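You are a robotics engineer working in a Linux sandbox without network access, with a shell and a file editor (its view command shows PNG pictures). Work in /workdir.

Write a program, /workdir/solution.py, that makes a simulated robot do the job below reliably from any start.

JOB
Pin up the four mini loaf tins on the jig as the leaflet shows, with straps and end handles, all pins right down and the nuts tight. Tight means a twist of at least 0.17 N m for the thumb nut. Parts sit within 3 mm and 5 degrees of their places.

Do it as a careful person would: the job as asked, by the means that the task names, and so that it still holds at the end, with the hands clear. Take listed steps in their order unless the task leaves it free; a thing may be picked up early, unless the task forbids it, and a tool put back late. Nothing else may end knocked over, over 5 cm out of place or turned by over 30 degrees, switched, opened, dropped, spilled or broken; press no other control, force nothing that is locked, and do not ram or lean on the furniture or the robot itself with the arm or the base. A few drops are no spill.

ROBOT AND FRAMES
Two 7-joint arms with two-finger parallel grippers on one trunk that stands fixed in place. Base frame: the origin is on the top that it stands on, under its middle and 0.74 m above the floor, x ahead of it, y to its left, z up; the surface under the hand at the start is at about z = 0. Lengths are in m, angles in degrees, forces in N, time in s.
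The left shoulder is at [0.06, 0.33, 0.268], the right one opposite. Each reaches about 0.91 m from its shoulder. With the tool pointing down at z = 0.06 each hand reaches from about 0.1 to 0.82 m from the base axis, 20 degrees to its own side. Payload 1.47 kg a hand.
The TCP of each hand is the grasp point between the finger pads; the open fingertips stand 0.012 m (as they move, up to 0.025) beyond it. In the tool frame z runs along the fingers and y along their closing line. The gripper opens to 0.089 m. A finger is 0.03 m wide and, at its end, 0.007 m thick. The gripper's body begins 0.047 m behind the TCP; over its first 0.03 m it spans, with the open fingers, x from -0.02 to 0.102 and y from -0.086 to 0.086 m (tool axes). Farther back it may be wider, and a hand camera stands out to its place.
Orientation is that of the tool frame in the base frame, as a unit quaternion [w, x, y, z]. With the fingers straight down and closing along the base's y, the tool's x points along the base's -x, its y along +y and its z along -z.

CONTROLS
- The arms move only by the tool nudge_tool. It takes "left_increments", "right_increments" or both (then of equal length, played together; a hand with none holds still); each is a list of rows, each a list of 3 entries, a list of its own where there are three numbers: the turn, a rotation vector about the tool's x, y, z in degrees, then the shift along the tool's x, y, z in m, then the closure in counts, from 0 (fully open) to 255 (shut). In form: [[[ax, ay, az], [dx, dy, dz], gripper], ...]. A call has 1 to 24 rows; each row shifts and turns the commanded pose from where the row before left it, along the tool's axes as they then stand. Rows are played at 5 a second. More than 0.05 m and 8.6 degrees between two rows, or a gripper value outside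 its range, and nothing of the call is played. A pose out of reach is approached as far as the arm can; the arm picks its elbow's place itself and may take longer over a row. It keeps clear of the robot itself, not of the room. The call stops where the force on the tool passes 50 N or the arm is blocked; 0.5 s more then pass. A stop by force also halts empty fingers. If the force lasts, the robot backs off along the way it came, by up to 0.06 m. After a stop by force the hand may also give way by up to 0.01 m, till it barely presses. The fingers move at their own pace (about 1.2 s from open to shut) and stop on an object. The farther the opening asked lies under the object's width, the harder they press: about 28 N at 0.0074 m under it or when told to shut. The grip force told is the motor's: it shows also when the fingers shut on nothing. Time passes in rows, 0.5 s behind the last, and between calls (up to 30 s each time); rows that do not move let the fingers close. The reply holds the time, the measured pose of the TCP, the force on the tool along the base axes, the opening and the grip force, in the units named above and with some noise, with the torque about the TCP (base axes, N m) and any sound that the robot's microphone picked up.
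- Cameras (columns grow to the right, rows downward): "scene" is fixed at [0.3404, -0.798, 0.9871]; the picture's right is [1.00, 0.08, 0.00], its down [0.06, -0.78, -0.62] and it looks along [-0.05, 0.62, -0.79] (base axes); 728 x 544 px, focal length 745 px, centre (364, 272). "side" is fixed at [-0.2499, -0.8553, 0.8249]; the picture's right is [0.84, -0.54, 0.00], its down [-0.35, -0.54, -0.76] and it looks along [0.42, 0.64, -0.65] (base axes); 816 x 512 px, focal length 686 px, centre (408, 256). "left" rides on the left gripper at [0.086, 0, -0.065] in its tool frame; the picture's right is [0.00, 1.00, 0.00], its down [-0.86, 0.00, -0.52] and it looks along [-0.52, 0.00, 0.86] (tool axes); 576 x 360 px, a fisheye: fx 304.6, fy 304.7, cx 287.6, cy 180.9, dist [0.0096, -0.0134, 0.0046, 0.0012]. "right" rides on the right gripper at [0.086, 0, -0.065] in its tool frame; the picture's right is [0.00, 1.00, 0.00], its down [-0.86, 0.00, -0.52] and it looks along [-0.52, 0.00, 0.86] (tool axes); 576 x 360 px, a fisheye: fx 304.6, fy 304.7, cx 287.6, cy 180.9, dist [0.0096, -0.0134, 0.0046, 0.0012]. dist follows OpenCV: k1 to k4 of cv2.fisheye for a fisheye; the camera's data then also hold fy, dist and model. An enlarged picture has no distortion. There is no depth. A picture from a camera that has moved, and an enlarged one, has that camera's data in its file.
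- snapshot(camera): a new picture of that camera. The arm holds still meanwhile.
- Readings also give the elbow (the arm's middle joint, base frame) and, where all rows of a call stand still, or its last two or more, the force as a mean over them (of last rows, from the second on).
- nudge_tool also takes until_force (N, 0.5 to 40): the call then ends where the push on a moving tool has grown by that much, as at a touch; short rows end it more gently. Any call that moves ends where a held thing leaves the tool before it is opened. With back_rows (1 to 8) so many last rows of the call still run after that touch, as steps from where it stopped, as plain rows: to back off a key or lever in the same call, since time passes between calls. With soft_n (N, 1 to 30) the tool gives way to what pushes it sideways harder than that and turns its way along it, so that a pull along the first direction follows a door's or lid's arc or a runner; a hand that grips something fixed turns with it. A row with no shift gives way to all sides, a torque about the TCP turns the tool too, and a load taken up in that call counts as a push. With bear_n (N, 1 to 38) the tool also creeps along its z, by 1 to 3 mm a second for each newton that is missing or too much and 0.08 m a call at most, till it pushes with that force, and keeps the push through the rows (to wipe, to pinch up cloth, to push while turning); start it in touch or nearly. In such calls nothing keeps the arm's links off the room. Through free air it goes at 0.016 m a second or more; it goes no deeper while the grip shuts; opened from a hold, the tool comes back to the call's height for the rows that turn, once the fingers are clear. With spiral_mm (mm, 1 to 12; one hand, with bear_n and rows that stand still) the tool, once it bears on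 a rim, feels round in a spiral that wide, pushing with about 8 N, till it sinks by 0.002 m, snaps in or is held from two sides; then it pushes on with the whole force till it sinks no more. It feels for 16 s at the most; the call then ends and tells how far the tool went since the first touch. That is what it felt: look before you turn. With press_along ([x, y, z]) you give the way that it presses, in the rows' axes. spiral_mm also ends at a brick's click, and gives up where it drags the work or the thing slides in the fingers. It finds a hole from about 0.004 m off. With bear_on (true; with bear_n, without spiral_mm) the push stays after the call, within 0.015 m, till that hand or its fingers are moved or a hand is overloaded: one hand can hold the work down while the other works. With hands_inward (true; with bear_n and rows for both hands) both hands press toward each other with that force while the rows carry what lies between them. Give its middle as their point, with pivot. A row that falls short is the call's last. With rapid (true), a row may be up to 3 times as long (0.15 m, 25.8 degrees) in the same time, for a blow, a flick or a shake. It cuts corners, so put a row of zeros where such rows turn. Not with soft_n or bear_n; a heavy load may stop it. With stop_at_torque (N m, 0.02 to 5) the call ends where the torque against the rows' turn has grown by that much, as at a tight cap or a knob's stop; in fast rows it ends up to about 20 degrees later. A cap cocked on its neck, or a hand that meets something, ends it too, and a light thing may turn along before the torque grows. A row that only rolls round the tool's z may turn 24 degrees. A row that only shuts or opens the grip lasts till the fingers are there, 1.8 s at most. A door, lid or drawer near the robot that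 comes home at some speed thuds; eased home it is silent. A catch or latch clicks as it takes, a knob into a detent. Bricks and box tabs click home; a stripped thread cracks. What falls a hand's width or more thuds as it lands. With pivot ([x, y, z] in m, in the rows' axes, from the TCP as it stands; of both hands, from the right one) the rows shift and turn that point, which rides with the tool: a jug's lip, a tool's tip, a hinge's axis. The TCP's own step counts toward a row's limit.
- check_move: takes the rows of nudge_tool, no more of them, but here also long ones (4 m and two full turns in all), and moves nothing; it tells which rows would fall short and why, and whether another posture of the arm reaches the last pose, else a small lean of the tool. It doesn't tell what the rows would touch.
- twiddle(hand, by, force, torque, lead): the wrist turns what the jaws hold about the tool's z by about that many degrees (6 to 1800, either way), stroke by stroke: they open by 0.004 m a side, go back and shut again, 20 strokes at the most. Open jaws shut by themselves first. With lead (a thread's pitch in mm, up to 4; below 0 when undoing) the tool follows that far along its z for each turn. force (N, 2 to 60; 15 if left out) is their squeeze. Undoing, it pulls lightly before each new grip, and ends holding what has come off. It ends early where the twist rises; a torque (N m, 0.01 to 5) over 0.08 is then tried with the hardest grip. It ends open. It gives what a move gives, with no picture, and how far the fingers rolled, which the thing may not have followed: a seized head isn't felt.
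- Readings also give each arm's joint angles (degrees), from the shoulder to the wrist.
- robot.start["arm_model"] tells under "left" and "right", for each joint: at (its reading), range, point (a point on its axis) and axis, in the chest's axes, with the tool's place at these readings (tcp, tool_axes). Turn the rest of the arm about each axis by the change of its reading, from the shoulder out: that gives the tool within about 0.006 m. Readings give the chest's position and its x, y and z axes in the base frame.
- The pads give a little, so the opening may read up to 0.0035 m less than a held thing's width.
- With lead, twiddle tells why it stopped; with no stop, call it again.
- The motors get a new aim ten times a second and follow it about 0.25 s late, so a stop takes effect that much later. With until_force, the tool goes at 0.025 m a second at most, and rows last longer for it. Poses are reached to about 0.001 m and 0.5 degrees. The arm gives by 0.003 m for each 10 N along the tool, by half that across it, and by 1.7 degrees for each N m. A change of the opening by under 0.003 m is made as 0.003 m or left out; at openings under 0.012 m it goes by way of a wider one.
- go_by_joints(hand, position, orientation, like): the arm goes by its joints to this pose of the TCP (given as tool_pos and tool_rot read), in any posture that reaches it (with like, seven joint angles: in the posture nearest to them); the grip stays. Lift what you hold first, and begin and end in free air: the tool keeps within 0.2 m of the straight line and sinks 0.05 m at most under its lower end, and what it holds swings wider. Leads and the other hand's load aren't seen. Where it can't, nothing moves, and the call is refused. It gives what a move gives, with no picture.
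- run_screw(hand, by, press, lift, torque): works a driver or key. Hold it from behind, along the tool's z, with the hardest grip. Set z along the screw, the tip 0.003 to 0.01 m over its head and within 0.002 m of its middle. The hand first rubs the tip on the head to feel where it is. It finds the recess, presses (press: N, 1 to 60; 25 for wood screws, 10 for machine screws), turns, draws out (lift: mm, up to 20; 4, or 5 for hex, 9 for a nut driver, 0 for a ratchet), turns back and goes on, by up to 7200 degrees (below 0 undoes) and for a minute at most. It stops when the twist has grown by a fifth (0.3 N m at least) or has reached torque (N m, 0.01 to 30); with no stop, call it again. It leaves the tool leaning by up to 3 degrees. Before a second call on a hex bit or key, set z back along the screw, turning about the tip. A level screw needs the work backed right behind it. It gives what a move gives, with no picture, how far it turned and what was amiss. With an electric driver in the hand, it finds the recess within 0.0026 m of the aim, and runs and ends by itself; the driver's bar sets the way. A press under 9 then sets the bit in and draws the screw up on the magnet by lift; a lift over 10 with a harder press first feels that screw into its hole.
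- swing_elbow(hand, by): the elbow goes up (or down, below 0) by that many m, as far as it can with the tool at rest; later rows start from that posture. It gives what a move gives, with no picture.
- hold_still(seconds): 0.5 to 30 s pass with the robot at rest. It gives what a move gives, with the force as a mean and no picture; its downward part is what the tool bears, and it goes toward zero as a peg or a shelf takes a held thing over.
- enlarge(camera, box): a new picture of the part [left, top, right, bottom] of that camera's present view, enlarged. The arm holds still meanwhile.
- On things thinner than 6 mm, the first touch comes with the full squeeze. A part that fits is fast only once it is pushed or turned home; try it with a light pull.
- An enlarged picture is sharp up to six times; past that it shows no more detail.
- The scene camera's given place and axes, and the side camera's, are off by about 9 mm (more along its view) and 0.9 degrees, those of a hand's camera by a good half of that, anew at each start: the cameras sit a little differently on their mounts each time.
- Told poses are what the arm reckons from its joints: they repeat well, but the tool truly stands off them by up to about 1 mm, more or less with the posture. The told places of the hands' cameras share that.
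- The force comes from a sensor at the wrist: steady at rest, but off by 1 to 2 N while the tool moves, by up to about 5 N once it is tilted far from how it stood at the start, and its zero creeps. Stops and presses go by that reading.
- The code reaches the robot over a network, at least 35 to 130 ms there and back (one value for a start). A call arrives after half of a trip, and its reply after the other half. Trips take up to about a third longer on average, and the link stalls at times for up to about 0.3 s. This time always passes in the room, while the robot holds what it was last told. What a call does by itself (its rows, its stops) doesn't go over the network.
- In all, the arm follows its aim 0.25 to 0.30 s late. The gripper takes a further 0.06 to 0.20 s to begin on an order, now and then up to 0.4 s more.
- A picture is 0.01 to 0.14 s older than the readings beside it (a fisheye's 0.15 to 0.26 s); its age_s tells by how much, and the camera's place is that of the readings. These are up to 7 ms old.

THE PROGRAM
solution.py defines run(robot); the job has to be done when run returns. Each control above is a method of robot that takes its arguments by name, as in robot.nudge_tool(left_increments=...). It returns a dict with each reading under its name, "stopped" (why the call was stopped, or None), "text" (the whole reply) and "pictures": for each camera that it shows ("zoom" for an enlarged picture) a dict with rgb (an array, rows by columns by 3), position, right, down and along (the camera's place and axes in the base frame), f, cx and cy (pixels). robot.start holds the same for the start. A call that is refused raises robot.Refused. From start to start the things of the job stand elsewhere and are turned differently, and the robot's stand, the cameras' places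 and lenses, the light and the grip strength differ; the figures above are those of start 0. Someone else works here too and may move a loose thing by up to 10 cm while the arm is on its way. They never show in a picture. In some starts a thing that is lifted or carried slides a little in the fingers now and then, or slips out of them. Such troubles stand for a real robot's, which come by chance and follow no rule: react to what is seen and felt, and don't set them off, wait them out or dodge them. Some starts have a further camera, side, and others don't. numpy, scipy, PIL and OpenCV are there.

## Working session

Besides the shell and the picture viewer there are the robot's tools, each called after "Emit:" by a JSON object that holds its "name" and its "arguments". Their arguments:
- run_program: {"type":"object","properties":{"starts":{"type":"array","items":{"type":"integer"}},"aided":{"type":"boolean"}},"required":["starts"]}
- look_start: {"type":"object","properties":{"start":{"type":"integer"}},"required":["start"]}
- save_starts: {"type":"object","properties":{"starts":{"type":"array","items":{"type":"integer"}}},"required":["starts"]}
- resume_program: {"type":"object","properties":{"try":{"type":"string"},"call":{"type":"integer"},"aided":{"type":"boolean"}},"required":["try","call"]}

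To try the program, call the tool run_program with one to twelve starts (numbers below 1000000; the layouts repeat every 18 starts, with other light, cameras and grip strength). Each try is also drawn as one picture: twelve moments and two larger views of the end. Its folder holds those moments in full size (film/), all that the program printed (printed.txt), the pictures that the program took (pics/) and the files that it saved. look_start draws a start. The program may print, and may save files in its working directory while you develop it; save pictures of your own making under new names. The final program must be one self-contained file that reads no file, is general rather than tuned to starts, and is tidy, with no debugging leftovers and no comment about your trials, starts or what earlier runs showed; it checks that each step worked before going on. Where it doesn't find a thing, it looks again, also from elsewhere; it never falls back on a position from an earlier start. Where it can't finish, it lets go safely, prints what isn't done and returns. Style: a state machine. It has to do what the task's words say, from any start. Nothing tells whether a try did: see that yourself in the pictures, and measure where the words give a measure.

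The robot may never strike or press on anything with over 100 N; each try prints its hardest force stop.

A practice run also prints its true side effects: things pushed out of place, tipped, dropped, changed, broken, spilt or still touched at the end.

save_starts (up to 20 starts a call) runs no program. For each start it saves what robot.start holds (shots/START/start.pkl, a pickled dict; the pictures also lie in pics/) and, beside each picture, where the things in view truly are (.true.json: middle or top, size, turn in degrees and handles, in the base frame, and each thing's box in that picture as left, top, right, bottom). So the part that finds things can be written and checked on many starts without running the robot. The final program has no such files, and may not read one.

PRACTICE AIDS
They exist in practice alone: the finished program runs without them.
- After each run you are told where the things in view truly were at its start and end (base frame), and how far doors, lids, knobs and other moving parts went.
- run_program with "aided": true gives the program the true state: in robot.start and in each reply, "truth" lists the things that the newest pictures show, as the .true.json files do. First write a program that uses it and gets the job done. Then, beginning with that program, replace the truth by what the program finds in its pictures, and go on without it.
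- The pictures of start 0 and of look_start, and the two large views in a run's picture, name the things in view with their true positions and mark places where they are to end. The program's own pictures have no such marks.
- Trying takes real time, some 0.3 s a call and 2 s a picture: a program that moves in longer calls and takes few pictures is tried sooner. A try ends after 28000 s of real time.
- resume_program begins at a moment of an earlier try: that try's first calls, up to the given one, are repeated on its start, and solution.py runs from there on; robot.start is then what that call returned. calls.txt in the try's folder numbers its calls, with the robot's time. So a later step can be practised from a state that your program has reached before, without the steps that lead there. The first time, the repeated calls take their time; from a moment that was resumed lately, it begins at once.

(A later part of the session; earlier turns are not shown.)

```bash
cd /workdir; cat src/60_job.py
```

```text
# ---------------------------------------------------------------------------
# The job, as a state machine: each state is a method that returns the next.
# ---------------------------------------------------------------------------

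# Calibration views: turn from the arm's heading, tilt, height, place along the jig.
CALIBRATION_VIEWS = [(130, 0, 0.14, 0), (45, 0, 0.13, 0.08), (-45, 0, 0.14, -0.08),
                     (-130, 0, 0.13, 0), (-90, 25, 0.16, 0.06), (-30, 0, 0.19, -0.05)]
# Where a part that misses its hole is tried next: along and across the fingers.
PROBES = [(0.0025, 0), (-0.0025, 0), (0, 0.002), (0, -0.002), (0.005, 0), (-0.005, 0)]
# Places on the bench, from the jig, that a search looks at.
LOOKOUTS = [(0.03, 0.32), (-0.16, 0.2), (-0.15, 0.42), (0.14, 0.42), (0.14, 0), (-0.14, -0.03),
            (-0.04, -0.3), (0.15, -0.3), (-0.18, -0.24), (0.03, -0.46)]
MOST_SETBACKS = 24      # for one part
MOST_RETRIES = 2        # with one grip, or with a part that has been set in


class Job:
    def __init__(self, robot):
        self.robot = robot
        # A step may fail, be refused, or meet a picture that cannot be worked out.
        self.troubles = (Setback, robot.Refused, ArithmeticError, LookupError, ValueError, cv2.error)
        self.hands = [Hand(robot, side) for side in ("left", "right")]
        self.hand = None
        self.bench = Bench()
        self.spills = {kind: [] for kind, _ in STEPS}   # where parts went astray
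        self.setbacks, self.lookouts, self.retries = [], [], 0
        self.kind = self.planner = self.errand = None
        self.goal = None        # where the part in hand goes
        self.held = None        # its pose in the tool's frame
        self.to_seat = False    # whether the goal is its seat
        self.set_in = False     # whether it has been let go there
        self.tight = False

    def run(self):
        state = self.find_jig
        while state:
            try:
                state = state()
            except self.troubles as trouble:
                self.setbacks.append(str(trouble))
                state = self.recover if len(self.setbacks) < MOST_SETBACKS else self.give_up

    # -- getting about -------------------------------------------------------

    def park(self, hand):
        """Takes a hand up and out of the other's way."""
        if hand.side == "left":
            goal = fingers_down((*(hand.shoulder + (0.32, -0.03)), 0.6), 0)
        else:
            goal = fingers_down((*(hand.shoulder + (0.25, -0.24)), 0.42), -45)
        hand.raise_elbow()
        hand.move(at_height(hand.aim, max(hand.aim[2, 3], 0.16)), goal)

    def use(self, hand):
        if hand is not self.hand:
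            self.hand = self.hands[1 - self.hands.index(hand)]
            self.park(self.hand)
            self.hand = hand
        if hand.jig is not None:
            self.bench.jig = hand.jig
        hand.raise_elbow()

    def able_hands(self):
        return [hand for hand in self.hands if hand.jig is not None]

    def travel(self, goal):
        """Goes to a pose over the top of things, if there is a way."""
        hand, opening = self.hand, self.hand.read("width")
        stops = self.bench.route(hand, hand.aim, goal, opening)
        if not self.bench.passable(hand, stops, opening):
            return False
        hand.move(*stops, settle=2)
        return True

    def look_at(self, target, distance, skip=0):
        """A wide picture of a place on the bench, or None if no hand gets there."""
        choices = {hand: viewpoints(hand, target, distance) for hand in self.able_hands()}
        for hand in sorted(choices, key=lambda h: choices[h][0][0] + 0.5 * (h is not self.hand)):
            self.use(hand)
            for _, tool in choices[hand][skip:skip + 8]:
                if self.bench.clearance(hand_balls(tool, OPEN)) > 0.02 and self.travel(tool):
                    hand.open_to(OPEN)
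                    return hand.snapshot()
        return None

    def closer(self, place, reach):
        """An enlarged picture of a part and its surroundings."""
        points = apply(place, self.kind.hull)
        return self.hand.look(np.vstack([points + (x, y, 0) for x in (-reach, reach) for y in (-reach, reach)]))

    def back_off(self):
        """Draws a hand that is low away from whatever it is at."""
        hand = self.hand
        hand.adopt()
        if hand.aim[2, 3] < 0.15:
            outward = (hand.aim[:2, 3] - hand.shoulder) / hand.radius(hand.aim)
            ways = [-0.04 * hand.aim[:3, 2], (0, 0, 0.04), (*0.02 * outward, 0.04)]
            way = next((way for way in ways if hand.reaches([shifted(hand.aim, *way)])), ways[1])
            hand.move(shifted(hand.aim, *way), step=0.015)

    # -- states: getting ready -----------------------------------------------

    def find_jig(self):
        self.use(self.hands[0])
        hand = self.hand
        start = min(self.robot.start["left_tool_pos"][1], 0.45)
        views = [(start, 0), (start - 0.15, -30), (start, 40), (start - 0.3, 0)]
        for y, facing in np.roll(views, -len(self.setbacks), 0):
            hand.move(fingers_down((0.4, y, 0.36), facing, 12), settle=1)
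            jig, match = spot_jig(hand.snapshot())
            if match > 0.5:
                self.bench.jig = jig
                return self.calibrate
        raise Setback("the jig was not found")

    def calibrate(self):
        """Each hand that works at the jig learns its camera's mount from the formers' holes."""
        for hand in self.hands:
            if hand.jig is None and hand.radius(self.bench.jig) < 0.55:
                self.use(hand)
                self.calibrate_hand(hand)
        if not self.able_hands():
            raise Setback("the jig is out of reach")
        return self.next_step

    def calibrate_hand(self, hand):
        jig, shots, misfit = self.bench.jig, [], None
        way_round = 1 if hand.twist_now() > 0 else -1
        for turn, tilt, height, y in CALIBRATION_VIEWS:
            axes = fingers_down((0, 0, 0), hand.heading(jig) + way_round * turn, tilt)
            if self.travel(pose(apply(jig, (0, y, FORMER_TOP)) - apply(axes, (0, 0, height - FORMER_TOP))) @ axes):
                view = hand.look(apply(jig, FORMER_HOLES), 30)
                sightings = sight_former_holes(view, jig, (0.03, 0.016, 0.008)[min(len(shots), 2)])
                if len(sightings) >= 3:
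                    shots.append((view, sightings))
                    hand.mount, jig, misfit = solve_mount(shots, jig)
        if len(shots) < 4 or misfit > 0.001:
            hand.mount = CAMERA_MOUNT
            raise Setback(f"the {hand.side} camera did not make out the formers' holes")
        hand.jig = self.bench.jig = jig

    # -- states: fetching a part ---------------------------------------------

    def next_step(self):
        if len(self.bench.filled) == len(STEPS):
            return self.retreat
        self.kind, seat = STEPS[len(self.bench.filled)]
        self.planner = Planner(self.bench, self.able_hands(), self.kind, seat)
        self.setbacks, self.set_in = [], False
        self.begin_search()
        return self.approach if self.bench.loose[self.kind] else self.search

    def begin_search(self):
        spills = self.spills[self.kind][::-1]
        middle = spills[0] if spills else self.kind.supply
        others = sorted(LOOKOUTS, key=lambda place: np.linalg.norm(np.subtract(place, middle)))
        self.lookouts = [(place, skip) for skip in (0, 4) for place in spills[:3] + others]

    def lose(self, place):
        """Notes that a part has gone astray near a pose."""
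        self.bench.forget(self.kind, place)
        self.spills[self.kind].append(self.bench.local(place[:3, 3])[:2])
        self.held, self.set_in = None, False
        self.begin_search()

    def search(self):
        """Looks from one place after another until a part is seen."""
        kind = self.kind
        if not self.lookouts:
            self.setbacks.append(f"no {kind.name} was found that can be taken")
            return self.give_up
        place, skip = self.lookouts.pop(0)
        if skip and not self.spills[kind]:
            self.spills[kind].append(kind.supply)
        view = self.look_at(apply(self.bench.jig, (*place, 0.02)), 0.34 if isinstance(kind, Flat) else 0.23, skip)
        if view is None:
            return self.search
        self.bench.note(kind, spot(view, kind, self.bench, self.closer if self.spills[kind] else None))
        return self.approach if self.bench.loose[kind] else self.search

    def lifted(self, errand):
        """The tool's pose with an errand's part raised to where it is carried."""
        return shifted(errand.pick, z=max(self.kind.cruise - self.kind.lowest(errand.part), 0.015))

    def try_out(self, errands, opening):
        """Takes a hand to the start of one errand after another, the handiest first."""
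        planner = self.planner
        waiting = {errand: planner.repeats(errand.hand, errand.pick) for errand in best_of(errands)}
        most = len(planner.misses) + 40
        self.hand.raise_elbow()
        while waiting and len(planner.misses) < most:
            errand = min(waiting, key=lambda other: other.cost + 0.7 * (other.hand is not self.hand))
            hand = errand.hand
            if waiting.pop(errand) == planner.repeats(hand, errand.pick):
                if hand is not self.hand:
                    self.use(hand)
                planner.misses.append((hand, errand.pick))
                if way_in := planner.way_in(errand, opening):
                    self.errand = errand
                    hand.closure = hand.counts(opening)
                    hand.move(*way_in, settle=2)
                    yield errand

    def approach(self):
        """Points the fingers at a part that can be taken to the seat, or else to a lay-by."""
        kind, bench = self.kind, self.bench
        for self.to_seat, plan in ((True, self.planner.to_seat), (False, self.planner.to_lay_by)):
            for errand in self.try_out(plan(), kind.opening):
                hand, lift = errand.hand, self.lifted(errand)
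                for self.goal in errand.goals:
                    if any(bench.passable(hand, [errand.pick, lift, *route, self.goal @ errand.grip], kind.opening)
                           for route in bench.carrying_routes(hand, kind, lift, self.goal, inverse(errand.grip))):
                        return self.examine
        return self.drag

    def look_again(self):
        """Measures the errand's part anew; returns whether it was much as expected."""
        kind, bench, errand = self.kind, self.bench, self.errand
        view, astray = self.closer(errand.part, 0.01), bool(self.spills[kind])
        starts = [errand.part]
        if astray:
            starts += resting_poses(view, kind, kind.centre(errand.part), yaw_of(errand.part), bench, True)
        found, score = pin_down(view, kind, starts, 0.01, bench if astray else None)
        if score < 0.58:
            self.lose(errand.part)
            raise Setback(f"the {kind.name} was no longer where it had been seen")
        bench.forget(kind, errand.part)
        bench.note(kind, [found])
        spin = bearing(errand.part[:3, 1] @ found[:3, :3]) - 90
        if isinstance(kind, Flat) or abs(found[2, 2]) < 0.95:
            spin = 180 * round(spin / 180) * (kind.period < 360)
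        found = found @ flat(0, 0, 0, spin)
        change = inverse(errand.part) @ found
        if np.linalg.norm(turn_of(change)) > 12:
            raise Setback(f"the {kind.name} lay otherwise than it had seemed")
        errand.part = found
        return np.linalg.norm(change[:3, 3]) < 0.005 and np.linalg.norm(turn_of(change)) < 4

    def examine(self):
        """A last look at the part, which may have been moved."""
        for _ in range(3):
            if self.look_again():
                break
            self.hand.move(self.errand.pick @ pose((0, 0, -self.kind.hover)), settle=2)
        self.hand.move(self.errand.pick @ pose((0, 0, -0.6 * self.kind.hover)))
        return self.grasp

    def grasp(self):
        kind, hand, errand = self.kind, self.hand, self.errand
        if hand.feel(errand.pick, 5, 0.003 if self.spills[kind] else 0.005) > 0.0045:
            self.lose(errand.part)
            raise Setback(f"the fingers met something on the way to the {kind.name}")
        hand.shut()
        if not hand.holds(kind.span(errand.part)):
            self.lose(errand.part)
            raise Setback(f"the fingers did not close on the {kind.name}")
        self.planner.misses.pop()
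        self.bench.forget(kind, errand.part)
        held = inverse(hand.measured()) @ errand.part
        self.held, self.retries = shifted(held, y=-apply(held, kind.pinched)[1]), 0
        hand.move(self.lifted(errand), step=0.012)
        return self.carry

    def drag(self):
        """Slides a part that the fingers cannot get round to where they can."""
        kind, bench = self.kind, self.bench
        for errand in self.try_out(list(self.planner.drags()), 0.004):
            hand, way = errand.hand, (errand.goals[0] - errand.part)[:3, 3]
            overshoot = 1 + 0.005 / np.linalg.norm(way)     # the part lags behind the fingers
            if bench.passable(hand, [errand.pick, shifted(errand.pick, *way * overshoot)], 0.004):
                self.look_again()
                hand.move(shifted(errand.pick, z=0.015))
                hand.feel(shifted(errand.pick, z=-0.006), 3, 0.002)
                bench.forget(kind, errand.part)
                self.lose(shifted(errand.part, *way))
                hand.bear(5, 5, hand.path([shifted(hand.aim, *way * overshoot)], 0.006, 8))
                hand.move(shifted(hand.aim, z=0.03), step=0.01)
                raise Setback(f"the {kind.name} lay where it could not be gripped")
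        bench.loose[kind] = []
        return self.search

    # -- states: setting it in -----------------------------------------------

    def tool_for(self, goal, above=0.0):
        return shifted(goal, z=above) @ inverse(self.held)

    def carry(self):
        kind, hand = self.kind, self.hand
        if hand.is_empty():
            raise Setback(f"the {kind.name} slipped")
        for route in self.bench.carrying_routes(hand, kind, hand.aim, self.goal, self.held):
            if self.bench.passable(hand, route, kind.width):
                hand.move(*route, step=0.03, settle=2)
                return self.align if self.to_seat else self.lay_by
        raise Setback(f"there was no way to carry the {kind.name}")

    def set_down(self):
        """Lowers the held part until it touches, and lets go."""
        hand, place = self.hand, self.hand.aim @ self.held
        hand.feel(shifted(hand.aim, z=-self.kind.lowest(place) - 0.01), 3, 0.0025)
        self.lose(place)
        hand.open_to(max(self.kind.opening, hand.read("width") + 0.008))

    def lay_by(self):
        self.set_down()
        raise Setback(f"the {self.kind.name} had to be gripped afresh")

    def align(self):
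        """Measures the part in the fingers and brings it exactly over its seat."""
        kind, hand = self.kind, self.hand
        for _ in range(3):
            if not hand.holds(kind.width):
                raise Setback(f"the {kind.name} slipped")
            expected = hand.measured() @ self.held
            view = hand.look(np.vstack([apply(expected, kind.hull), self.goal[:3, 3]]), 25)
            found, score = in_grip(view, kind, expected)
            if score < 0.45:
                raise Setback(f"the {kind.name} was not made out between the fingers")
            self.held = inverse(view.tool) @ found
            if isinstance(kind, Round):
                self.goal = sight_socket(view, kind, self.goal)
            over = self.tool_for(self.goal, kind.depth + 0.008)
            small = np.linalg.norm((over - hand.aim)[:3, 3]) < 0.004
            hand.move(over, step=0.01, settle=0 if small else 2)
            if small:
                break
        return self.insert

    def insert(self):
        """Lowers the part onto its seat.  One that is held in a corner of the pads would
        swivel if it were rubbed round, so it is lifted and tried a little aside."""
        kind, hand = self.kind, self.hand
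        home = self.tool_for(self.goal)
        cornered = isinstance(kind, Round) and not self.errand.part[2, 2] > 0.95
        fingertips = finger_balls(home, kind.width)[:, 2].min() - 0.004
        slack = 0.004 + cornered * max(self.goal[2, 3] - fingertips, 0)

        def stuck():
            return hand.measured()[2, 3] - home[2, 3] > slack

        for along, across in [(0, 0)] + PROBES * cornered:
            aim = shifted(home, *apply(flat(0, 0, 0, yaw_of(home)), (along, across, 0)))
            hand.move(*(at_height(end, home[2, 3] + kind.depth + 0.004) for end in (hand.aim, aim)), step=0.01)
            hand.feel(shifted(aim, z=-0.002), 4, 0.0025)
            if stuck():
                hand.bear(6 if cornered else 8, 10)
            if not stuck():
                break
        if stuck() and not cornered:
            hand.bear(12 if kind is PIN else 8, 2, spiral_mm=3.5)
        if stuck() or not hand.holds(kind.width):
            raise Setback(f"the {kind.name} did not go onto its seat")
        hand.open_to(kind.width + 0.013)
        self.held, self.set_in, self.tight, self.retries = None, True, False, 0
        return self.tighten if kind is NUT else self.check

    def come_over(self, hand):
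        """Brings a hand over a pin or a nut that has been set in, unless it is there."""
        if hand is not self.hand or gap(hand.aim, self.goal) > 0.08:
            self.use(hand)
            self.goal, hand.closure = hand.jig @ self.planner.seat, hand.counts(self.kind.opening)
            if not any(self.travel(fingers_down(self.goal[:3, 3] + (0, 0, 0.075), hand.heading(self.goal) + turn))
                       for turn in (0, -45, 45, -90, 90)):
                raise Setback(f"there was no way to the {self.kind.name}")

    def tighten(self):
        """Runs the nut down with the fingers upright over the stud."""
        hand = self.planner.turner()
        self.hand.open_to(NUT.opening)
        self.come_over(hand)
        height = self.goal[2, 3] + 0.044
        for _ in range(7):
            hand.move(fingers_down((*self.goal[:2, 3], height), yaw_of(hand.aim)), step=0.01)
            self.tight = hand.twiddle(NUT_TORQUE)
            if self.tight:
                return self.check
            height = max(hand.aim[2, 3], self.goal[2, 3] + 0.045 - NUT_TRAVEL)
        raise Setback("the thumb nut did not get tight")

    def check(self):
        """Looks whether a flat part sits in its place; feels whether a pin or a nut is down."""
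        kind, hand = self.kind, self.hand
        hand.move(shifted(hand.aim, z=kind.hover), step=0.02, settle=2)
        if isinstance(kind, Flat):
            found, score = pin_down(self.closer(self.goal, 0.005), kind, [self.goal], 0.005)
            if score < 0.35 or gap(found, self.goal) > 0.003:
                raise Setback(f"the {kind.name} was not seen in its place")
        else:
            self.come_over(hand)
            proud = self.touch_top(shifted(self.goal, z=kind.top - NUT_TRAVEL * (kind is NUT)))
            if proud < -0.004:
                self.lose(self.goal)
                raise Setback(f"the {kind.name} was not felt in its place")
            if kind is NUT and not self.tight:
                return self.tighten
            if proud > 0.0022:
                self.tight = False
                self.setbacks.append(f"the {kind.name} was not right down")
                if self.retries < MOST_RETRIES:
                    return self.recover
                if kind is NUT or len(self.setbacks) >= MOST_SETBACKS:
                    return self.give_up
                self.bench.loose[kind], self.set_in = [shifted(self.goal, z=proud)], False
                return self.approach
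        self.bench.fill()
        return self.next_step

    def touch_top(self, top):
        """Presses on a seated part with shut fingers; returns how far it stands proud."""
        hand = self.hand
        hand.closure = hand.counts(0.004)
        tool = fingers_down(top[:3, 3] + (0, 0, fingertip_reach(0.004)), yaw_of(hand.aim))
        hand.move(shifted(tool, z=0.025), settle=3)
        hand.move(shifted(tool, z=0.011), step=0.01)
        hand.feel(shifted(tool, z=-0.006), 6 + 6 * self.retries, 0.002)
        proud = hand.measured()[2, 3] - tool[2, 3]
        hand.move(shifted(tool, z=0.02), step=0.01)
        return proud

    # -- states: trouble and the end -----------------------------------------

    def recover(self):
        """Finds out where the part is now, and goes on from there."""
        kind, hand = self.kind, self.hand
        if kind is None:
            self.back_off()
            return self.find_jig
        if self.held is not None:
            hand.shut()
            place = hand.measured() @ self.held
            if not hand.is_empty():
                self.retries += 1
                if self.retries > 2 * MOST_RETRIES:
                    return self.lay_by
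                if self.to_seat and (self.retries > MOST_RETRIES or not hand.holds(kind.width)):
                    self.goal, self.to_seat = self.errand.part, False
                    self.planner.misses.append((hand, self.errand.pick))
                hand.move(shifted(hand.aim, z=0.015), step=0.01)
                return self.carry
            self.lose(place)
            self.set_in, self.tight, self.retries = self.to_seat and gap(place, self.goal) < 0.008, False, 0
        if hand.read("width") < kind.opening - 0.003:
            hand.open_to(kind.opening)
        self.back_off()
        self.retries += 1
        if self.set_in and self.retries > MOST_RETRIES:
            self.lose(self.goal)
        return self.check if self.set_in else self.search

    def give_up(self):
        left = Counter(kind.name for kind, _ in STEPS[len(self.bench.filled):])
        print(f"Stopped because {self.setbacks[-1]}. Not done:",
              ", ".join(f"{count} x {name}" for name, count in left.items()))
        return self.retreat

    def let_go(self):
        if self.held is not None and not self.hand.is_empty():
            self.set_down()

    def retreat(self):
        """Lets go of whatever is held and takes the hand clear."""
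        hand = self.hand
        for action in (self.let_go, self.back_off, partial(self.park, hand), partial(hand.open_to, OPEN)):
            try:
                action()
            except self.troubles as trouble:
                print(f"While getting clear, {trouble}.")
        return None


def run(robot):
    Job(robot).run()
```

```bash
cd /workdir; cat src/10_geometry.py src/25_arm.py src/30_hand.py
```

```text
from collections import Counter
from dataclasses import dataclass
from functools import partial
from itertools import islice, product

import cv2
import numpy as np
from scipy.optimize import least_squares
from scipy.spatial.transform import Rotation

# ---------------------------------------------------------------------------
# Geometry.  A pose is a 4x4 matrix; lengths are in metres, angles in degrees.
# ---------------------------------------------------------------------------


def wrap(angle, period=360.0):
    return (angle + period / 2) % period - period / 2


def pose(position=(0, 0, 0), turn=(0, 0, 0)):
    """A pose from a position and a rotation vector, or a stack of them."""
    result = np.tile(np.eye(4), (*np.shape(position)[:-1], 1, 1))
    result[..., :3, :3] = Rotation.from_rotvec(turn, degrees=True).as_matrix()
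    result[..., :3, 3] = position
    return result


def flat(x, y, z=0.0, yaw=0.0):
    return pose((x, y, z), (0, 0, yaw))


def shifted(start, x=0.0, y=0.0, z=0.0):
    """The pose moved along the base's axes."""
    return pose((x, y, z)) @ start


def turned(start, angle):
    """The pose turned about the vertical line through it."""
    return flat(*start[:3, 3], angle) @ shifted(start, *-start[:3, 3])


def at_height(start, z):
    return shifted(start, z=z - start[2, 3])


def inverse(matrix):
    return np.linalg.inv(matrix)


def apply(matrix, points):
    return np.asarray(points, float) @ matrix[:3, :3].T + matrix[:3, 3]


def turn_of(matrix):
    return Rotation.from_matrix(matrix[:3, :3]).as_rotvec(degrees=True)


def bearing(vector):
    return np.degrees(np.arctan2(vector[1], vector[0]))


def yaw_of(matrix):
    """Heading of a pose's x axis, read off its (nearly level) y axis."""
    return bearing(matrix[:3, 1]) - 90 * np.sign(matrix[2, 2])


def lean_of(matrix):
    """Angle between a pose's z axis and the vertical line."""
    return np.degrees(np.arccos(min(1.0, abs(matrix[2, 2]))))


def gap(a, b):
    """Level distance between two poses."""
    return np.linalg.norm(a[:2, 3] - b[:2, 3])


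def fingers_down(position, facing, tilt=0.0):
    """A tool pose with the camera towards `facing`, raised by `tilt`."""
    return flat(*position, facing) @ pose(turn=(0, -tilt, 0)) @ pose(turn=(180, 0, 0))


def fingertip_reach(opening):
    """How far the fingertips stand beyond the TCP."""
    return np.interp(opening, [0, 0.015, 0.03, 0.045, 0.06, 0.075, 0.089],
                     [0.0245, 0.0254, 0.0252, 0.0238, 0.0212, 0.0175, 0.0125])


class Setback(Exception):
    """A step did not work; the state machine decides how to go on."""


# ---------------------------------------------------------------------------
# Where an arm's links go
# ---------------------------------------------------------------------------


class Arm:
    def __init__(self, start, side):
        model = start["arm_model"][side]
        chest = np.array(start["chest position"])
        self.zero = np.array(model["at"])
        self.limits = np.array(model["range"])
        self.points = np.array(model["point"]) + chest
        self.axes = np.array(model["axis"])
        self.tool = pose(model["tcp"] + chest)
        self.tool[:3, :3] = np.transpose(model["tool_axes"])

    def forward(self, angles):
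        """A point on each joint's axis, the axes, and the tool's pose."""
        turns = Rotation.from_rotvec(self.axes * (angles - self.zero)[:, None], degrees=True)
        chain, points, axes = np.eye(4), [], []
        for turn, point, axis in zip(turns.as_matrix(), self.points, self.axes):
            points.append(apply(chain, point))
            axes.append(chain[:3, :3] @ axis)
            link = np.eye(4)
            link[:3, :3], link[:3, 3] = turn, point - turn @ point
            chain = chain @ link
        return np.array(points), np.array(axes), chain @ self.tool

    def follow(self, angles, tools):
        """The postures along tool poses; the arm moves its joints as little as it can."""
        angles, postures = np.array(angles), []
        for goal in tools:
            for _ in range(2):
                points, axes, tool = self.forward(angles)
                slopes = np.vstack([np.cross(axes, tool[:3, 3] - points).T, axes.T])
                error = np.r_[goal[:3, 3] - tool[:3, 3], np.radians(turn_of(goal @ inverse(tool)))]
                angles = angles + np.degrees(
                    slopes.T @ np.linalg.solve(slopes @ slopes.T + 1e-4 * np.eye(6), error))
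            postures.append(angles)
        return np.array(postures)

    def balls(self, angles):
        """Balls (x, y, z, radius) round the forearm, which bulges outward.
        A tightly folded arm may swing its elbow aside, which needs more room."""
        points, axes, _ = self.forward(angles)
        elbow, wrist, out = points[3], points[5], axes[3] * np.sign(points[0, 1])
        backward = -angles[1] * np.sign(np.cos(np.radians(angles[2])))
        swing = np.clip(max(0.005 * (angles[3] - 162), 0.02 * (backward - 58)), 0, 0.15)
        return np.array([(*elbow + 0.095 * out, 0.048 + swing), (*elbow - 0.02 * out, 0.06 + swing),
                         (*wrist + 0.27 * axes[4] * np.sign(axes[4] @ (elbow - wrist)) + 0.08 * out, 0.048),
                         (*wrist + 0.065 * axes[5] * np.sign(points[0, 1]), 0.042), (*wrist, 0.075)])


# ---------------------------------------------------------------------------
# One arm with its gripper and camera
# ---------------------------------------------------------------------------

OPEN = 0.089
WRIST = (0, 0, -0.25)


class Hand:
    def __init__(self, robot, side):
        self.robot = robot
        self.side = side
        self.reading = robot.start
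        self.lens = robot.start["pictures"][side]
        self.arm = Arm(robot.start, side)
        self.shoulder = self.arm.points[0, :2]
        self.mount = CAMERA_MOUNT
        self.jig = None
        self.closure = self.counts(self.read("width"))
        self.adopt()

    # -- readings ------------------------------------------------------------

    def read(self, name):
        return self.reading[f"{self.side}_{name}"]

    def measured(self):
        w, x, y, z = self.read("tool_rot")
        return pose(self.read("tool_pos"), Rotation.from_quat([x, y, z, w]).as_rotvec(degrees=True))

    def radius(self, place):
        return np.linalg.norm(place[:2, 3] - self.shoulder)

    def heading(self, place):
        return bearing(place[:2, 3] - self.shoulder)

    def twist(self, tool):
        """Roughly the last joint's angle that a tool pose needs."""
        return wrap(yaw_of(tool) - self.heading(tool))

    def twist_now(self):
        joint = self.read("joint angles")[6] * (1 if self.side == "left" else -1)
        return joint + wrap(self.twist(self.aim) - joint)

    # -- paths ---------------------------------------------------------------

    def path(self, stops, step, turn_step, start=None):
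        """Poses through the stops, in steps of at most these sizes."""
        poses = []
        start, twist = (self.aim, self.twist_now()) if start is None else (start, self.twist(start))
        for goal in stops:
            turn = wrap(yaw_of(goal) - yaw_of(start))
            swing = wrap(self.heading(goal) - self.heading(start))
            if abs(twist + turn - swing) > 180 and abs(turn) + abs(swing) > 25:
                turn -= 360 * np.sign(twist + turn - swing)
            twist += turn - swing
            poses += self.leg(start, goal, turn, step, turn_step)
            start = goal
        return poses or [start]

    def leg(self, start, goal, turn, step, turn_step):
        """Near the bench the TCP goes straight, higher up the wrist; both go round the arm's own foot."""
        high = min(start[2, 3], goal[2, 3]) > 0.155
        pivot = WRIST if high else (0, 0, 0)
        axes = pose(turn=turn_of(start))
        lean = turn_of(inverse(flat(0, 0, 0, turn) @ axes) @ goal)
        first, last = (apply(end, pivot)[:2] - self.shoulder for end in (start, goal))
        least = min(np.linalg.norm(first), np.linalg.norm(last), 0.27 if high else 0.15)
        swing = wrap(bearing(last) - bearing(first))
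        straight = abs(swing) < (100 if high else 160)

        def between(share):
            tool = flat(0, 0, 0, share * turn) @ axes @ pose(turn=share * lean)
            point = first + share * (last - first)
            radius = max(np.linalg.norm(point), least)
            heading = np.radians(bearing(point) if straight else bearing(first) + share * swing)
            point = radius * np.array([np.cos(heading), np.sin(heading)])
            return shifted(tool, *(self.shoulder + point - apply(tool, pivot)[:2]),
                           start[2, 3] + share * (goal[2, 3] - start[2, 3]))

        track = np.array([between(share)[:3, 3] for share in np.linspace(0, 1, 9)])
        length = 8 * np.linalg.norm(np.diff(track, axis=0), axis=1).max()
        count = int(np.ceil(max(length / step, (abs(turn) + np.linalg.norm(lean)) / turn_step) - 1e-6))
        return [between((k + 1) / count) for k in range(count)]

    def rows(self, poses):
        steps = [inverse(a) @ b for a, b in zip([self.aim] + poses, poses)]
        return [[turn_of(s).tolist(), s[:3, 3].tolist(), self.closure] for s in steps]

    def reaches(self, stops):
        """Asks the robot whether the arm gets through these poses."""
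        for coarseness in (1, 1.5, 2.2):
            poses = self.path(stops, 0.12 * coarseness, 50 * coarseness)
            if len(poses) <= 24:
                try:
                    reply = self.robot.check_move(**{f"{self.side}_increments": self.rows(poses)})
                except self.robot.Refused:
                    return False
                return "fall short" not in reply["text"]
        return False

    # -- moves ---------------------------------------------------------------

    def play(self, poses, **options):
        """Plays poses as rows and keeps track of the commanded pose; returns
        why the robot stopped, or None."""
        for first in range(0, len(poses), 24):
            batch, start = poses[first:first + 24], self.aim
            self.reading = self.robot.nudge_tool(
                **{f"{self.side}_increments": self.rows(batch)}, **options)
            stopped, measured = self.reading["stopped"], self.measured()
            if "out of reach" in self.reading["text"] and np.linalg.norm((batch[-1] - measured)[:3, 3]) > 0.003:
                stopped = stopped or "out of reach"
            way = batch[-1][:3, 3] - start[:3, 3]
            if stopped and "row's line" in stopped and np.linalg.norm(way[:2]) < 0.003:
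                share = np.clip((measured[2, 3] - start[2, 3]) / (way[2] + 1e-9), 0, 1)
                self.aim = at_height(batch[min(int(share * len(batch)), len(batch) - 1)], measured[2, 3])
            elif stopped or "bear_n" in options or "soft_n" in options:
                self.adopt()
            else:
                self.aim = batch[-1]
            if stopped:
                return stopped
        return None

    def adopt(self):
        """Takes the measured pose for the commanded one until a free move tells better."""
        self.aim, self.samples = self.measured(), 0

    def move(self, *stops, step=0.04, settle=0):
        """A move through free air."""
        start, poses = self.aim, self.path(stops, step, 8.0)
        length = np.linalg.norm((poses[-1] - start)[:3, 3])
        stopped = self.play(poses + poses[-1:] * settle)
        if stopped and "blocked" in stopped:
            self.retrace([start] + poses)
        error = inverse(self.aim) @ self.measured()
        miss = max(np.linalg.norm(error[:3, 3]) / (0.004 + 0.01 * length), np.linalg.norm(turn_of(error)) / 2)
        if stopped or miss > (1 if self.samples else 3):
            self.adopt()
            raise Setback(f"the {self.side} arm did not get there ({stopped or 'it fell short'})")
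        # The joints move in small steps; averaging finds the commanded pose.
        self.samples = min(self.samples + 1, 5)
        trust = 1 if length > 0.15 else 1 / min(self.samples, 2)
        self.aim = self.aim @ pose(trust * error[:3, 3], turn_of(error) / self.samples)

    def retrace(self, poses):
        """Takes a blocked arm a few steps back the way it came."""
        reached = np.argmin([np.linalg.norm((other - self.aim)[:3] * (1, 1, 1, 4)) for other in poses])
        self.play(self.path(poses[max(reached - 4, 0):max(reached, 1)][::-1], 0.02, 8.0))

    def raise_elbow(self):
        """Brings the elbow back over the line from the shoulder to the wrist."""
        points = self.arm.forward(np.array(self.read("joint angles")))[0]
        line_of_arm = points[5, :2] - self.shoulder
        across = np.array([-line_of_arm[1], line_of_arm[0]]) / np.linalg.norm(line_of_arm)
        if abs((points[3, :2] - self.shoulder) @ across) > 0.04:
            try:
                self.reading = self.robot.swing_elbow(hand=self.side, by=0.2)
            except self.robot.Refused:
                pass

    def feel(self, goal, force, step=0.003):
        """Moves straight until a touch; returns how far short of the goal it ended."""
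        self.play(self.path([goal], step, 2.0), until_force=force)
        return np.linalg.norm(goal[:3, 3] - self.aim[:3, 3])

    def bear(self, force, rows, way=(), **options):
        """Presses straight down with a steady force, at rest and then along a way."""
        self.play([self.aim] * rows + list(way), bear_n=force,
                  press_along=(-self.aim[2, :3]).tolist(), **options)

    def twiddle(self, torque):
        """Turns a nut on, stroke by stroke; returns whether it got tight."""
        try:
            self.reading = self.robot.twiddle(hand=self.side, by=1800, lead=1.0, torque=torque, force=15)
        except self.robot.Refused:
            self.reading = self.robot.hold_still(seconds=0.5)
        self.closure = self.counts(self.read("width"))
        self.adopt()
        return "rose to the torque" in (self.reading["stopped"] or "")

    # -- fingers -------------------------------------------------------------

    @staticmethod
    def counts(opening):
        return int(np.clip(round((0.0892 - opening) / 0.000352), 0, 255))

    def open_to(self, opening):
        if self.closure != self.counts(opening):
            self.closure = self.counts(opening)
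            self.play([self.aim])

    def shut(self):
        self.closure = 255
        self.play([self.aim])

    def holds(self, width):
        return self.closure == 255 and abs(self.read("width") - width) < min(0.6 * width, 0.002 + 0.05 * width)

    def is_empty(self):
        return self.closure < 255 or self.read("width") < 0.001

    # -- camera --------------------------------------------------------------

    def view_of(self, picture):
        axes = np.eye(4)
        axes[:3, :3] = np.stack([picture["right"], picture["down"], picture["along"]], -1)
        tool = pose(self.read("tool_pos"), turn_of(axes @ inverse(CAMERA_MOUNT)))
        return View(picture, tool, self.mount, self.read("width"))

    def snapshot(self):
        return self.view_of(self.robot.snapshot(camera=self.side)["pictures"][self.side])

    def look(self, points, margin=12):
        """An enlarged picture that takes in the given points."""
        pixels = project(self.lens, apply(inverse(self.measured() @ self.mount), points))
        size = np.array(self.lens["rgb"].shape[1::-1])
        low, high = np.clip(pixels.min(0) - margin, 0, size), np.clip(pixels.max(0) + margin, 0, size)
        side = np.minimum(max(*(high - low), 100), size)
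        corner = np.clip((low + high - side) / 2, 0, size - side)
        box = [int(v) for v in (*corner, *(corner + side))]
        return self.view_of(self.robot.enlarge(camera=self.side, box=box)["pictures"]["zoom"])
```

```bash
cd /workdir; cat src/40_jig.py src/45_parts.py
```

```text
# ---------------------------------------------------------------------------
# The jig.  Its frame lies on the bench under its middle: x across it, away
# from the robot, y along it.
# ---------------------------------------------------------------------------

FORMER_TOP = 0.057
FORMERS = (-0.117, -0.039, 0.039, 0.117)
ROWS = (-0.032, 0.032)
STUDS = (-0.176, 0.176)
FORMER_HOLES = np.array([(x, y, FORMER_TOP) for y in FORMERS for x in ROWS])
FORMER_HOLE_RADIUS = 0.0028


def spot_jig(view):
    """The jig's rough pose from its row of bright wooden blocks: (pose, match)."""
    step = 0.004
    x, y = np.meshgrid(np.arange(-0.06, 0.061, step), np.arange(-0.2, 0.201, step))
    pattern = np.zeros(x.shape, np.float32)
    for middle, half in [(f, 0.019) for f in FORMERS] + [(s, 0.013) for s in STUDS]:
        pattern[(abs(y - middle) <= half) & (abs(x) <= 0.047)] = 1
    pattern = cv2.GaussianBlur(pattern, (0, 0), 1)
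    best = None, -1
    for yaw in range(-90, 90, 2):
        colours, points, seen = view.plan(flat(*view.eye[:2], FORMER_TOP, yaw), 0.6, 0.6, step)
        glow = np.exp(colours[..., 0] / 2) * (colours[..., 1] + colours[..., 2])
        glow = np.where(seen, glow, np.median(glow[seen])).astype(np.float32)
        match = cv2.matchTemplate(glow, pattern, cv2.TM_CCOEFF_NORMED)
        match[cv2.matchTemplate(np.float32(seen), np.ones_like(pattern), cv2.TM_CCORR)
              < 0.9 * pattern.size] = 0
        row, column = np.unravel_index(match.argmax(), match.shape)
        if match[row, column] > best[1]:
            middle = points[row + pattern.shape[0] // 2, column + pattern.shape[1] // 2]
            best = flat(*middle[:2], 0, yaw), match[row, column]
    return best


def sight_former_holes(view, jig, reach):
    """The formers' holes in a picture, as (place on the jig, pixel) pairs."""
    sightings = []
    for hole in FORMER_HOLES:
        point = apply(jig, hole)
        if view.shows(view.pixels(point), 8) and clear_of_fingers(view, point):
            place, score = locate(view, circle(0, 0, 0, FORMER_HOLE_RADIUS), pose(point), reach)
            if score > 0.7:
                sightings.append((hole, view.pixels(place[:3, 3])))
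    return sightings


def clear_of_fingers(view, points):
    """Whether the lines of sight to points pass the fingers."""
    eye, opening = apply(inverse(view.tool), view.eye), view.opening
    rays = apply(inverse(view.tool), points) - eye
    x, y, z = np.moveaxis(eye + np.linspace(0.3, 1, 30).reshape(-1, *[1] * rays.ndim) * rays, -1, 0)
    tip = fingertip_reach(opening)
    thickness = 0.009 + np.clip(tip - 0.02 - z, 0, 0.03)
    return ~((abs(x) < 0.017) & (z < tip + 0.001)
             & (abs(y) > opening / 2 - 0.001) & (abs(y) < opening / 2 + thickness)).any(0)


def solve_mount(shots, jig):
    """The camera's true mount and the jig's pose from sightings of its holes:
    (mount, jig, typical misfit)."""
    spread = np.array([0.006] * 3 + [0.8] * 3 + [0.03, 0.03, 5])

    def unpack(values):
        v = values * spread
        return pose(v[:3]) @ CAMERA_MOUNT @ pose(turn=v[3:6]), jig @ flat(*v[6:8], 0, v[8])

    def misfits(values):
        mount, place = unpack(values)
        result = []
        for view, sightings in shots:
            holes, pixels = (np.array(column) for column in zip(*sightings))
            points = apply(inverse(view.tool @ mount) @ place, holes)
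            result.append(((project(view.lens, points) - pixels) * points[:, 2:] / view.lens["f"]).ravel())
        return np.concatenate(result)

    values = np.zeros(len(spread))
    for loss in ("soft_l1", "cauchy"):
        values = least_squares(lambda v: np.r_[misfits(v) / 0.0002, v], values, loss=loss, f_scale=3.0).x
    return (*unpack(values), np.percentile(abs(misfits(values)), 80))


# ---------------------------------------------------------------------------
# The parts.  A part's frame has z up, as it sits on the jig, from the face that
# it rests on there; x runs along a flat part's length.
# ---------------------------------------------------------------------------

FINGER_HALF_WIDTH = 0.015
FINGERTIP = 0.025
SHANK = 0.6     # the weight that marks a shank's edges


@dataclass(eq=False)
class Kind:
    name: str
    half: tuple             # half length and half width of its top face
    top: float              # height of that face
    tint: tuple             # the mix of colour channels that sets it off from wood
    rest: float             # its height where it is laid out
    supply: tuple           # where on the bench, from the jig, the search begins
    opening: float          # of the fingers that go round it
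    width: float            # of the fingers that hold it
    hover: float            # distance from which it is looked at before the grip
    depth: float            # how far it goes down into or over its seat
    cruise: float           # height at which it is carried over the bench

    def lowest(self, place):
        return apply(place, self.hull)[:, 2].min()

    def highest(self, place):
        return apply(place, self.hull)[:, 2].max()

    def sunk(self, place):
        """Whether it stands with a shank in a hole."""
        return place[2, 2] > 0.95 and self.hull[:, 2].min() < 0

    def footing(self, place):
        """The height of what a part in this pose rests on."""
        return place[2, 3] if self.sunk(place) else self.lowest(place)

    def on_table(self, roll, pitch):
        attitude = pose(turn=(roll, pitch, 0))
        return shifted(attitude, z=-self.lowest(attitude))

    def centre(self, place):
        return apply(place, self.middle)

    def span(self, place):
        """The opening of the fingers that hold it in a pose."""
        return self.width


@dataclass(eq=False)
class Flat(Kind):
    """A part made of sheet."""
    period: int             # turn after which it looks the same
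    outline: np.ndarray     # edges seen from above; those of weight 1 tell it apart
    tips: list              # where the fingertips may go, the best first
    tilts: tuple            # how the fingers may lean
    leans: list             # (roll, pitch) with which it may lie against things

    def __post_init__(self):
        self.middle, self.pinched = (0, 0, self.top), self.tips[0]
        self.hull = np.array([(u * self.half[0], v * self.half[1], z) for u in np.linspace(-1, 1, 5)
                              for v in (-1, 1) for z in (0, self.outline[:, 2].max())])

    most_lean = 60          # of the fingers that set it down

    def edges(self, place, eye, held):
        return self.outline

    def face(self, place):
        """The pose of the face that is up."""
        return place @ pose(self.middle)

    def centre(self, place):
        return self.face(place)[:3, 3]

    def steady(self, place):
        return lean_of(place) < 42

    def distance(self, points):
        x, y, z = points.T
        return np.maximum(np.maximum(abs(x) - self.half[0], abs(y) - self.half[1]) - 0.06 * self.top,
                          z - self.hull[:, 2].max())

    def overlap(self, a, b):
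        return (abs(apply(inverse(self.face(a)), self.centre(b))[:2]) < 1.7 * np.array(self.half)).all()

    def attitudes(self, yaw, astray):
        return [flat(0, 0, 0, yaw + turn) @ pose(turn=(*lean, 0)) for turn in range(0, self.period, 180)
                for lean in [(0, 0)] + self.leans * astray]

    def spread(self, place, loose):
        return np.array([0.003, 0.003, 0.004 * loose, 5 * loose, 5 * loose, 3])

    def grips(self, part):
        """(effort, the part's pose, the tool's pose in its frame) for each way to take it."""
        for tip, facing, tilt in product(self.tips, (0, 180), self.tilts):
            yield (abs(tilt) / 40 + (tip != self.tips[0]), part,
                   fingers_down(tip, facing, tilt) @ pose((0.009 * np.sign(tilt), 0, -FINGERTIP)))

    def laid_by(self, part):
        """How it comes to rest on the bench, and how it is let go for that."""
        return pose(), pose()


class Tin(Flat):
    """A loaf tin, which may also have tipped onto one of its flared sides; its +y is then up."""

    corners = np.array([(u * x, v * y, z) for u, v in product((-1, 1), repeat=2)
                        for x, y, z in ((0.056, 0.028, 0), (0.051, 0.023, 0.042))])
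    side_outline = np.vstack([*(line((u * 0.055, 0.026, 0.005), (u * 0.0515, 0.023, 0.037), 8, 1) for u in (-1, 1)),
                              line((-0.05, 0.027, -0.0003), (0.05, 0.027, -0.0003), 20, 0.5),
                              line((-0.046, 0.0225, 0.042), (0.046, 0.0225, 0.042), 20, 0.4)])

    @staticmethod
    def tipped(place):
        return place[2, 1] > 0.9

    def lowest(self, place):
        return apply(place, self.corners)[:, 2].min()

    def highest(self, place):
        return apply(place, self.corners)[:, 2].max()

    def span(self, place):
        return self.top if self.tipped(place) else self.width

    def edges(self, place, eye, held):
        return self.side_outline if self.tipped(place) else self.outline

    def face(self, place):
        return place @ pose((0, 0.025, 0.021), (-90, 0, 0)) if self.tipped(place) else super().face(place)

    def steady(self, place):
        return self.tipped(place) or super().steady(place)

    def distance(self, points):
        return np.maximum(super().distance(points), -points[:, 2])

    def attitudes(self, yaw, astray):
        return super().attitudes(yaw, astray) + [flat(0, 0, 0, yaw + turn) @ pose(turn=(96.8, 0, 0))
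                                                 for turn in (0, 180) * astray]

    def spread(self, place, loose):
        return super().spread(place, loose)[[0, 2, 1, 3, 5, 4] if self.tipped(place) else slice(None)]

    def grips(self, part):
        """A tipped tin is taken between its rim and its bottom."""
        turn = pose((0, -0.01, 0.021), (-90, 0, 0)) if self.tipped(part) else pose()
        return ((effort, part, turn @ grip) for effort, _, grip in super().grips(part))

    def laid_by(self, part):
        """A tipped tin is rolled on the edge of its rim until it topples back."""
        return pose(), self.on_table(35 * self.tipped(part), 0)


@dataclass(eq=False)
class Round(Kind):
    """A turned part with a head."""
    profile: list           # cylinders (low, high, radius), the head first
    bulge: float            # how far the head's flanks stand out beyond its rims
    bore: float             # radius of a hole along its axis, or 0
    bite: float             # how far the fingertips go past the head's middle
    socket: tuple           # height and radius of the hole that shows its seat
    lying: float            # its lean when it lies on its side
    most_lean: float        # of the fingers that set it down

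    period = 45

    def __post_init__(self):
        self.middle = self.pinched = (0, 0, np.mean(self.profile[0][:2]))
        self.hull = np.vstack([circle(0, 0, z, radius, 8, start=-22.5)[:, :3]
                               for low, high, radius in self.profile for z in (low, high)])

    def edges(self, place, eye, held):
        """The rims and flanks that show from an eye point."""
        eye = apply(inverse(place), eye)
        profile = [part for part in self.profile if held or part[0] >= 0 or not self.sunk(place)]
        side = np.cross((0, 0, 1), eye) / np.hypot(*eye[:2])
        slant = np.hypot(*eye[:2]) / np.linalg.norm(eye)
        edges = []
        for index, (low, high, radius) in enumerate(profile):
            weight, girth = (1, 0.5, SHANK, SHANK)[index], radius + self.bulge * (index < 2)
            edges += [line(flank + (0, 0, low + 0.001), flank + (0, 0, high - 0.001),
                           round(slant * (high - low) / 0.0012), weight)
                      for flank in (girth * side, -girth * side)]
            edges += [circle(0, 0, z, radius, 28, weight) for z in (low, high) if radius > 0.003]
        edges = np.vstack(edges)
        edges = edges[self.passing(edges[:, :3], eye, profile) > -0.0003]
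        if self.bore and slant < 0.9:
            edges = np.vstack([edges, circle(0, 0, self.top * (eye[2] > 0), self.bore, 20, 0.9)])
        return edges

    def distance(self, points, profile=None):
        radial, z = np.hypot(points[..., 0], points[..., 1]), points[..., 2]
        return np.min([np.max([radial - radius, low - z, z - high], 0)
                       for low, high, radius in profile or self.profile], 0)

    def passing(self, points, eye, profile):
        """How closely the lines of sight through points pass the part."""
        along = np.linspace(-0.04, 0.04, 81)[:, None, None] * eye / np.linalg.norm(eye)
        return self.distance(points + along, profile).min(0)

    def overlap(self, a, b):
        return np.linalg.norm((self.centre(a) - self.centre(b))[:2]) < 1.55 * self.half[0]

    def attitudes(self, yaw, astray):
        ways = [*product(range(0, 360, 15), {90, self.lying}), (0, 180),
                *product(range(0, 360, 24), (24, 42, 60, 110, 130))]
        return [flat(0, 0, 0, turn) @ pose(turn=(0, lean, 0)) for turn, lean in [(0, 0)] + ways * astray]

    def needs_prop(self, place):
        """Whether it could not stay in a pose without leaning on something."""
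        lean = np.degrees(np.arccos(np.clip(place[2, 2], -1, 1)))
        return min(abs(lean - steady) for steady in (0, self.lying, 90, 180)) > 8

    def spread(self, place, loose):
        height = 0.003 * loose
        if abs(place[2, 2]) > 0.95:
            return np.array([0.003, 0.003, height, 5 * loose, 5 * loose, 0])
        if self.needs_prop(place):
            return np.array([0.002, 0.002, 0.002, 10, 10, 0])
        return np.array([height, 0.003, 0.003, 8, 12 * loose, 0])

    def grips(self, part):
        """(effort, the part's pose, the tool's pose in its frame) for each way to take it.
        A part that must be stood up is taken aslant, in a corner of the pads."""
        centre, upright = self.centre(part), part[2, 2] > 0.95
        if abs(part[2, 2]) > 0.95:
            facings = range(0, 360, 45)
        else:
            facings = bearing(part[:3, 2]) + np.array([0, 180])
        room = centre[2] - self.footing(part) - 0.0007
        bite = self.bite if upright else 0.0045
        holds = [(0, 0), (15, None), (-15, None)]
        if not upright:
            holds += [(0, -0.009), (0, 0.009), (35, None), (45, None), (55, None)]
        for facing in facings:
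            for tilt, aside in holds:
                if aside is None:
                    sine, cosine = abs(np.sin(np.radians(tilt))), np.cos(np.radians(tilt))
                    aside = np.sign(tilt) * np.clip(FINGER_HALF_WIDTH - (room - bite * cosine) / sine, 0, 0.0115)
                tool = fingers_down(centre, facing, tilt) @ pose((aside, 0, bite - FINGERTIP))
                frame = part @ flat(0, 0, 0, bearing(tool[:3, 1] @ part[:3, :3]) - 90)
                yield abs(tilt) / 60 + 20 * abs(aside), frame, inverse(frame) @ tool

    def laid_by(self, part):
        """How it comes to rest on the bench, and how it is let go for that:
        one that stands on its head is leant over until it topples."""
        return self.on_table(0, self.lying), self.on_table(0, 110 if part[2, 2] < -0.95 else self.lying)


def holes(places, z, radius):
    return np.vstack([circle(x, 0, z, radius) for x in places])


def long_edge(half_x, y, z, count=12):
    return line((0.004 - half_x, y, z), (half_x - 0.004, y, z), count, 0.05)


def end_edges(half_x, low_y, high_y, z):
    return np.vstack([line((x, low_y + 0.004, z), (x, high_y - 0.004, z), 6, 0.05)
                      for x in (-half_x, half_x)])


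def leans(rolls, pitches):
    return ([(sign * roll, 0) for roll in rolls for sign in (-1, 1)]
            + [(0, sign * pitch) for pitch in pitches for sign in (-1, 1)])


GREY = (0, -1, -1)

TIN = Tin(
    "tin", half=(0.051, 0.023), top=0.042, tint=GREY, rest=0.0, supply=(-0.03, 0.3),
    opening=0.063, width=0.05, hover=0.07, depth=0.04, cruise=0.05, period=180,
    outline=np.vstack([holes(ROWS, 0.042, 0.0024), end_edges(0.051, -0.023, 0.023, 0.041),
                       long_edge(0.051, -0.023, 0.041), long_edge(0.051, 0.023, 0.041)]),
    tips=[(x, 0, 0.021) for x in (0, 0.022, -0.022)], tilts=(0, 15, -15, 30, -30),
    leans=leans((15, 30), (10, 20, 30)))
STRAP = Flat(
    "strap", half=(0.189, 0.01), top=0.0025, tint=GREY, rest=0.0142, supply=(0.14, 0),
    opening=0.028, width=0.02, hover=0.06, depth=0.021, cruise=0.03, period=180,
    outline=np.vstack([holes(FORMERS, 0.0025, 0.0024), holes(STUDS, 0.0025, 0.0033),
                       end_edges(0.189, -0.01, 0.01, 0.0025),
                       long_edge(0.189, -0.01, 0.0025, 48), long_edge(0.189, 0.01, 0.0025, 48)]),
    tips=[(x, y, -0.0027) for x in (0, 0.078, -0.078) for y in (0, 0.002, -0.002)],
    tilts=(0,), leans=leans((), (3,)))
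PIN = Round(
    "pin", half=(0.007, 0.007), top=0.02, tint=(0, 1, -0.3), rest=0.025, supply=(-0.04, -0.29),
    opening=0.024, width=0.0137, hover=0.04, depth=0.02, cruise=0.053,
    profile=[(0.0072, 0.0198, 0.0064), (0.0002, 0.0072, 0.0063), (-0.0165, 0, 0.002), (-0.02, -0.0165, 0.0012)],
    bulge=0.0003, bore=0, bite=0.008, socket=(0.0, 0.0024), lying=90, most_lean=46)
HANDLE = Flat(                          # its lip stands on the +y side
    "end handle", half=(0.048, 0.016), top=0.0025, tint=GREY, rest=0.0, supply=(0.15, -0.3),
    opening=0.016, width=0.0023, hover=0.06, depth=0.018, cruise=0.04, period=360,
    outline=np.vstack([holes(ROWS, 0.0025, 0.0033), end_edges(0.048, -0.013, 0.019, 0.0025),
                       long_edge(0.048, -0.013, 0.0025), long_edge(0.041, 0.0178, 0.017)]),
    tips=[(0, 0.0178, 0.006)], tilts=(0, 15, -15), leans=leans((15, 30), (10, 20)))
NUT = Round(
    "thumb nut", half=(0.013, 0.013), top=0.027, tint=(0, -1, 1), rest=0.004, supply=(-0.04, -0.33),
    opening=0.038, width=0.0247, hover=0.04, depth=0.009, cruise=0.04,
    profile=[(0.0163, 0.0267, 0.0123), (0, 0.0163, 0.0075)],
    bulge=0, bore=0.0032, bite=0.0027, socket=(-0.006, 0.0033), lying=73, most_lean=31)

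# The leaflet's steps: each part with its seat on the jig.
STEPS = ([(TIN, flat(0, y, 0.018)) for y in FORMERS]
         + [(STRAP, flat(x, 0, 0.06, 90)) for x in ROWS]
         + [(PIN, flat(x, y, 0.0625)) for y in FORMERS for x in ROWS]
         + [(HANDLE, flat(0, y, 0.0625, 0 if y > 0 else 180)) for y in STUDS]
         + [(NUT, flat(x, y, 0.071)) for y in STUDS for x in ROWS])
COUNTS = Counter(kind for kind, _ in STEPS)
NUT_TRAVEL = 0.0063     # from set on to tight
NUT_TORQUE = 0.25
```

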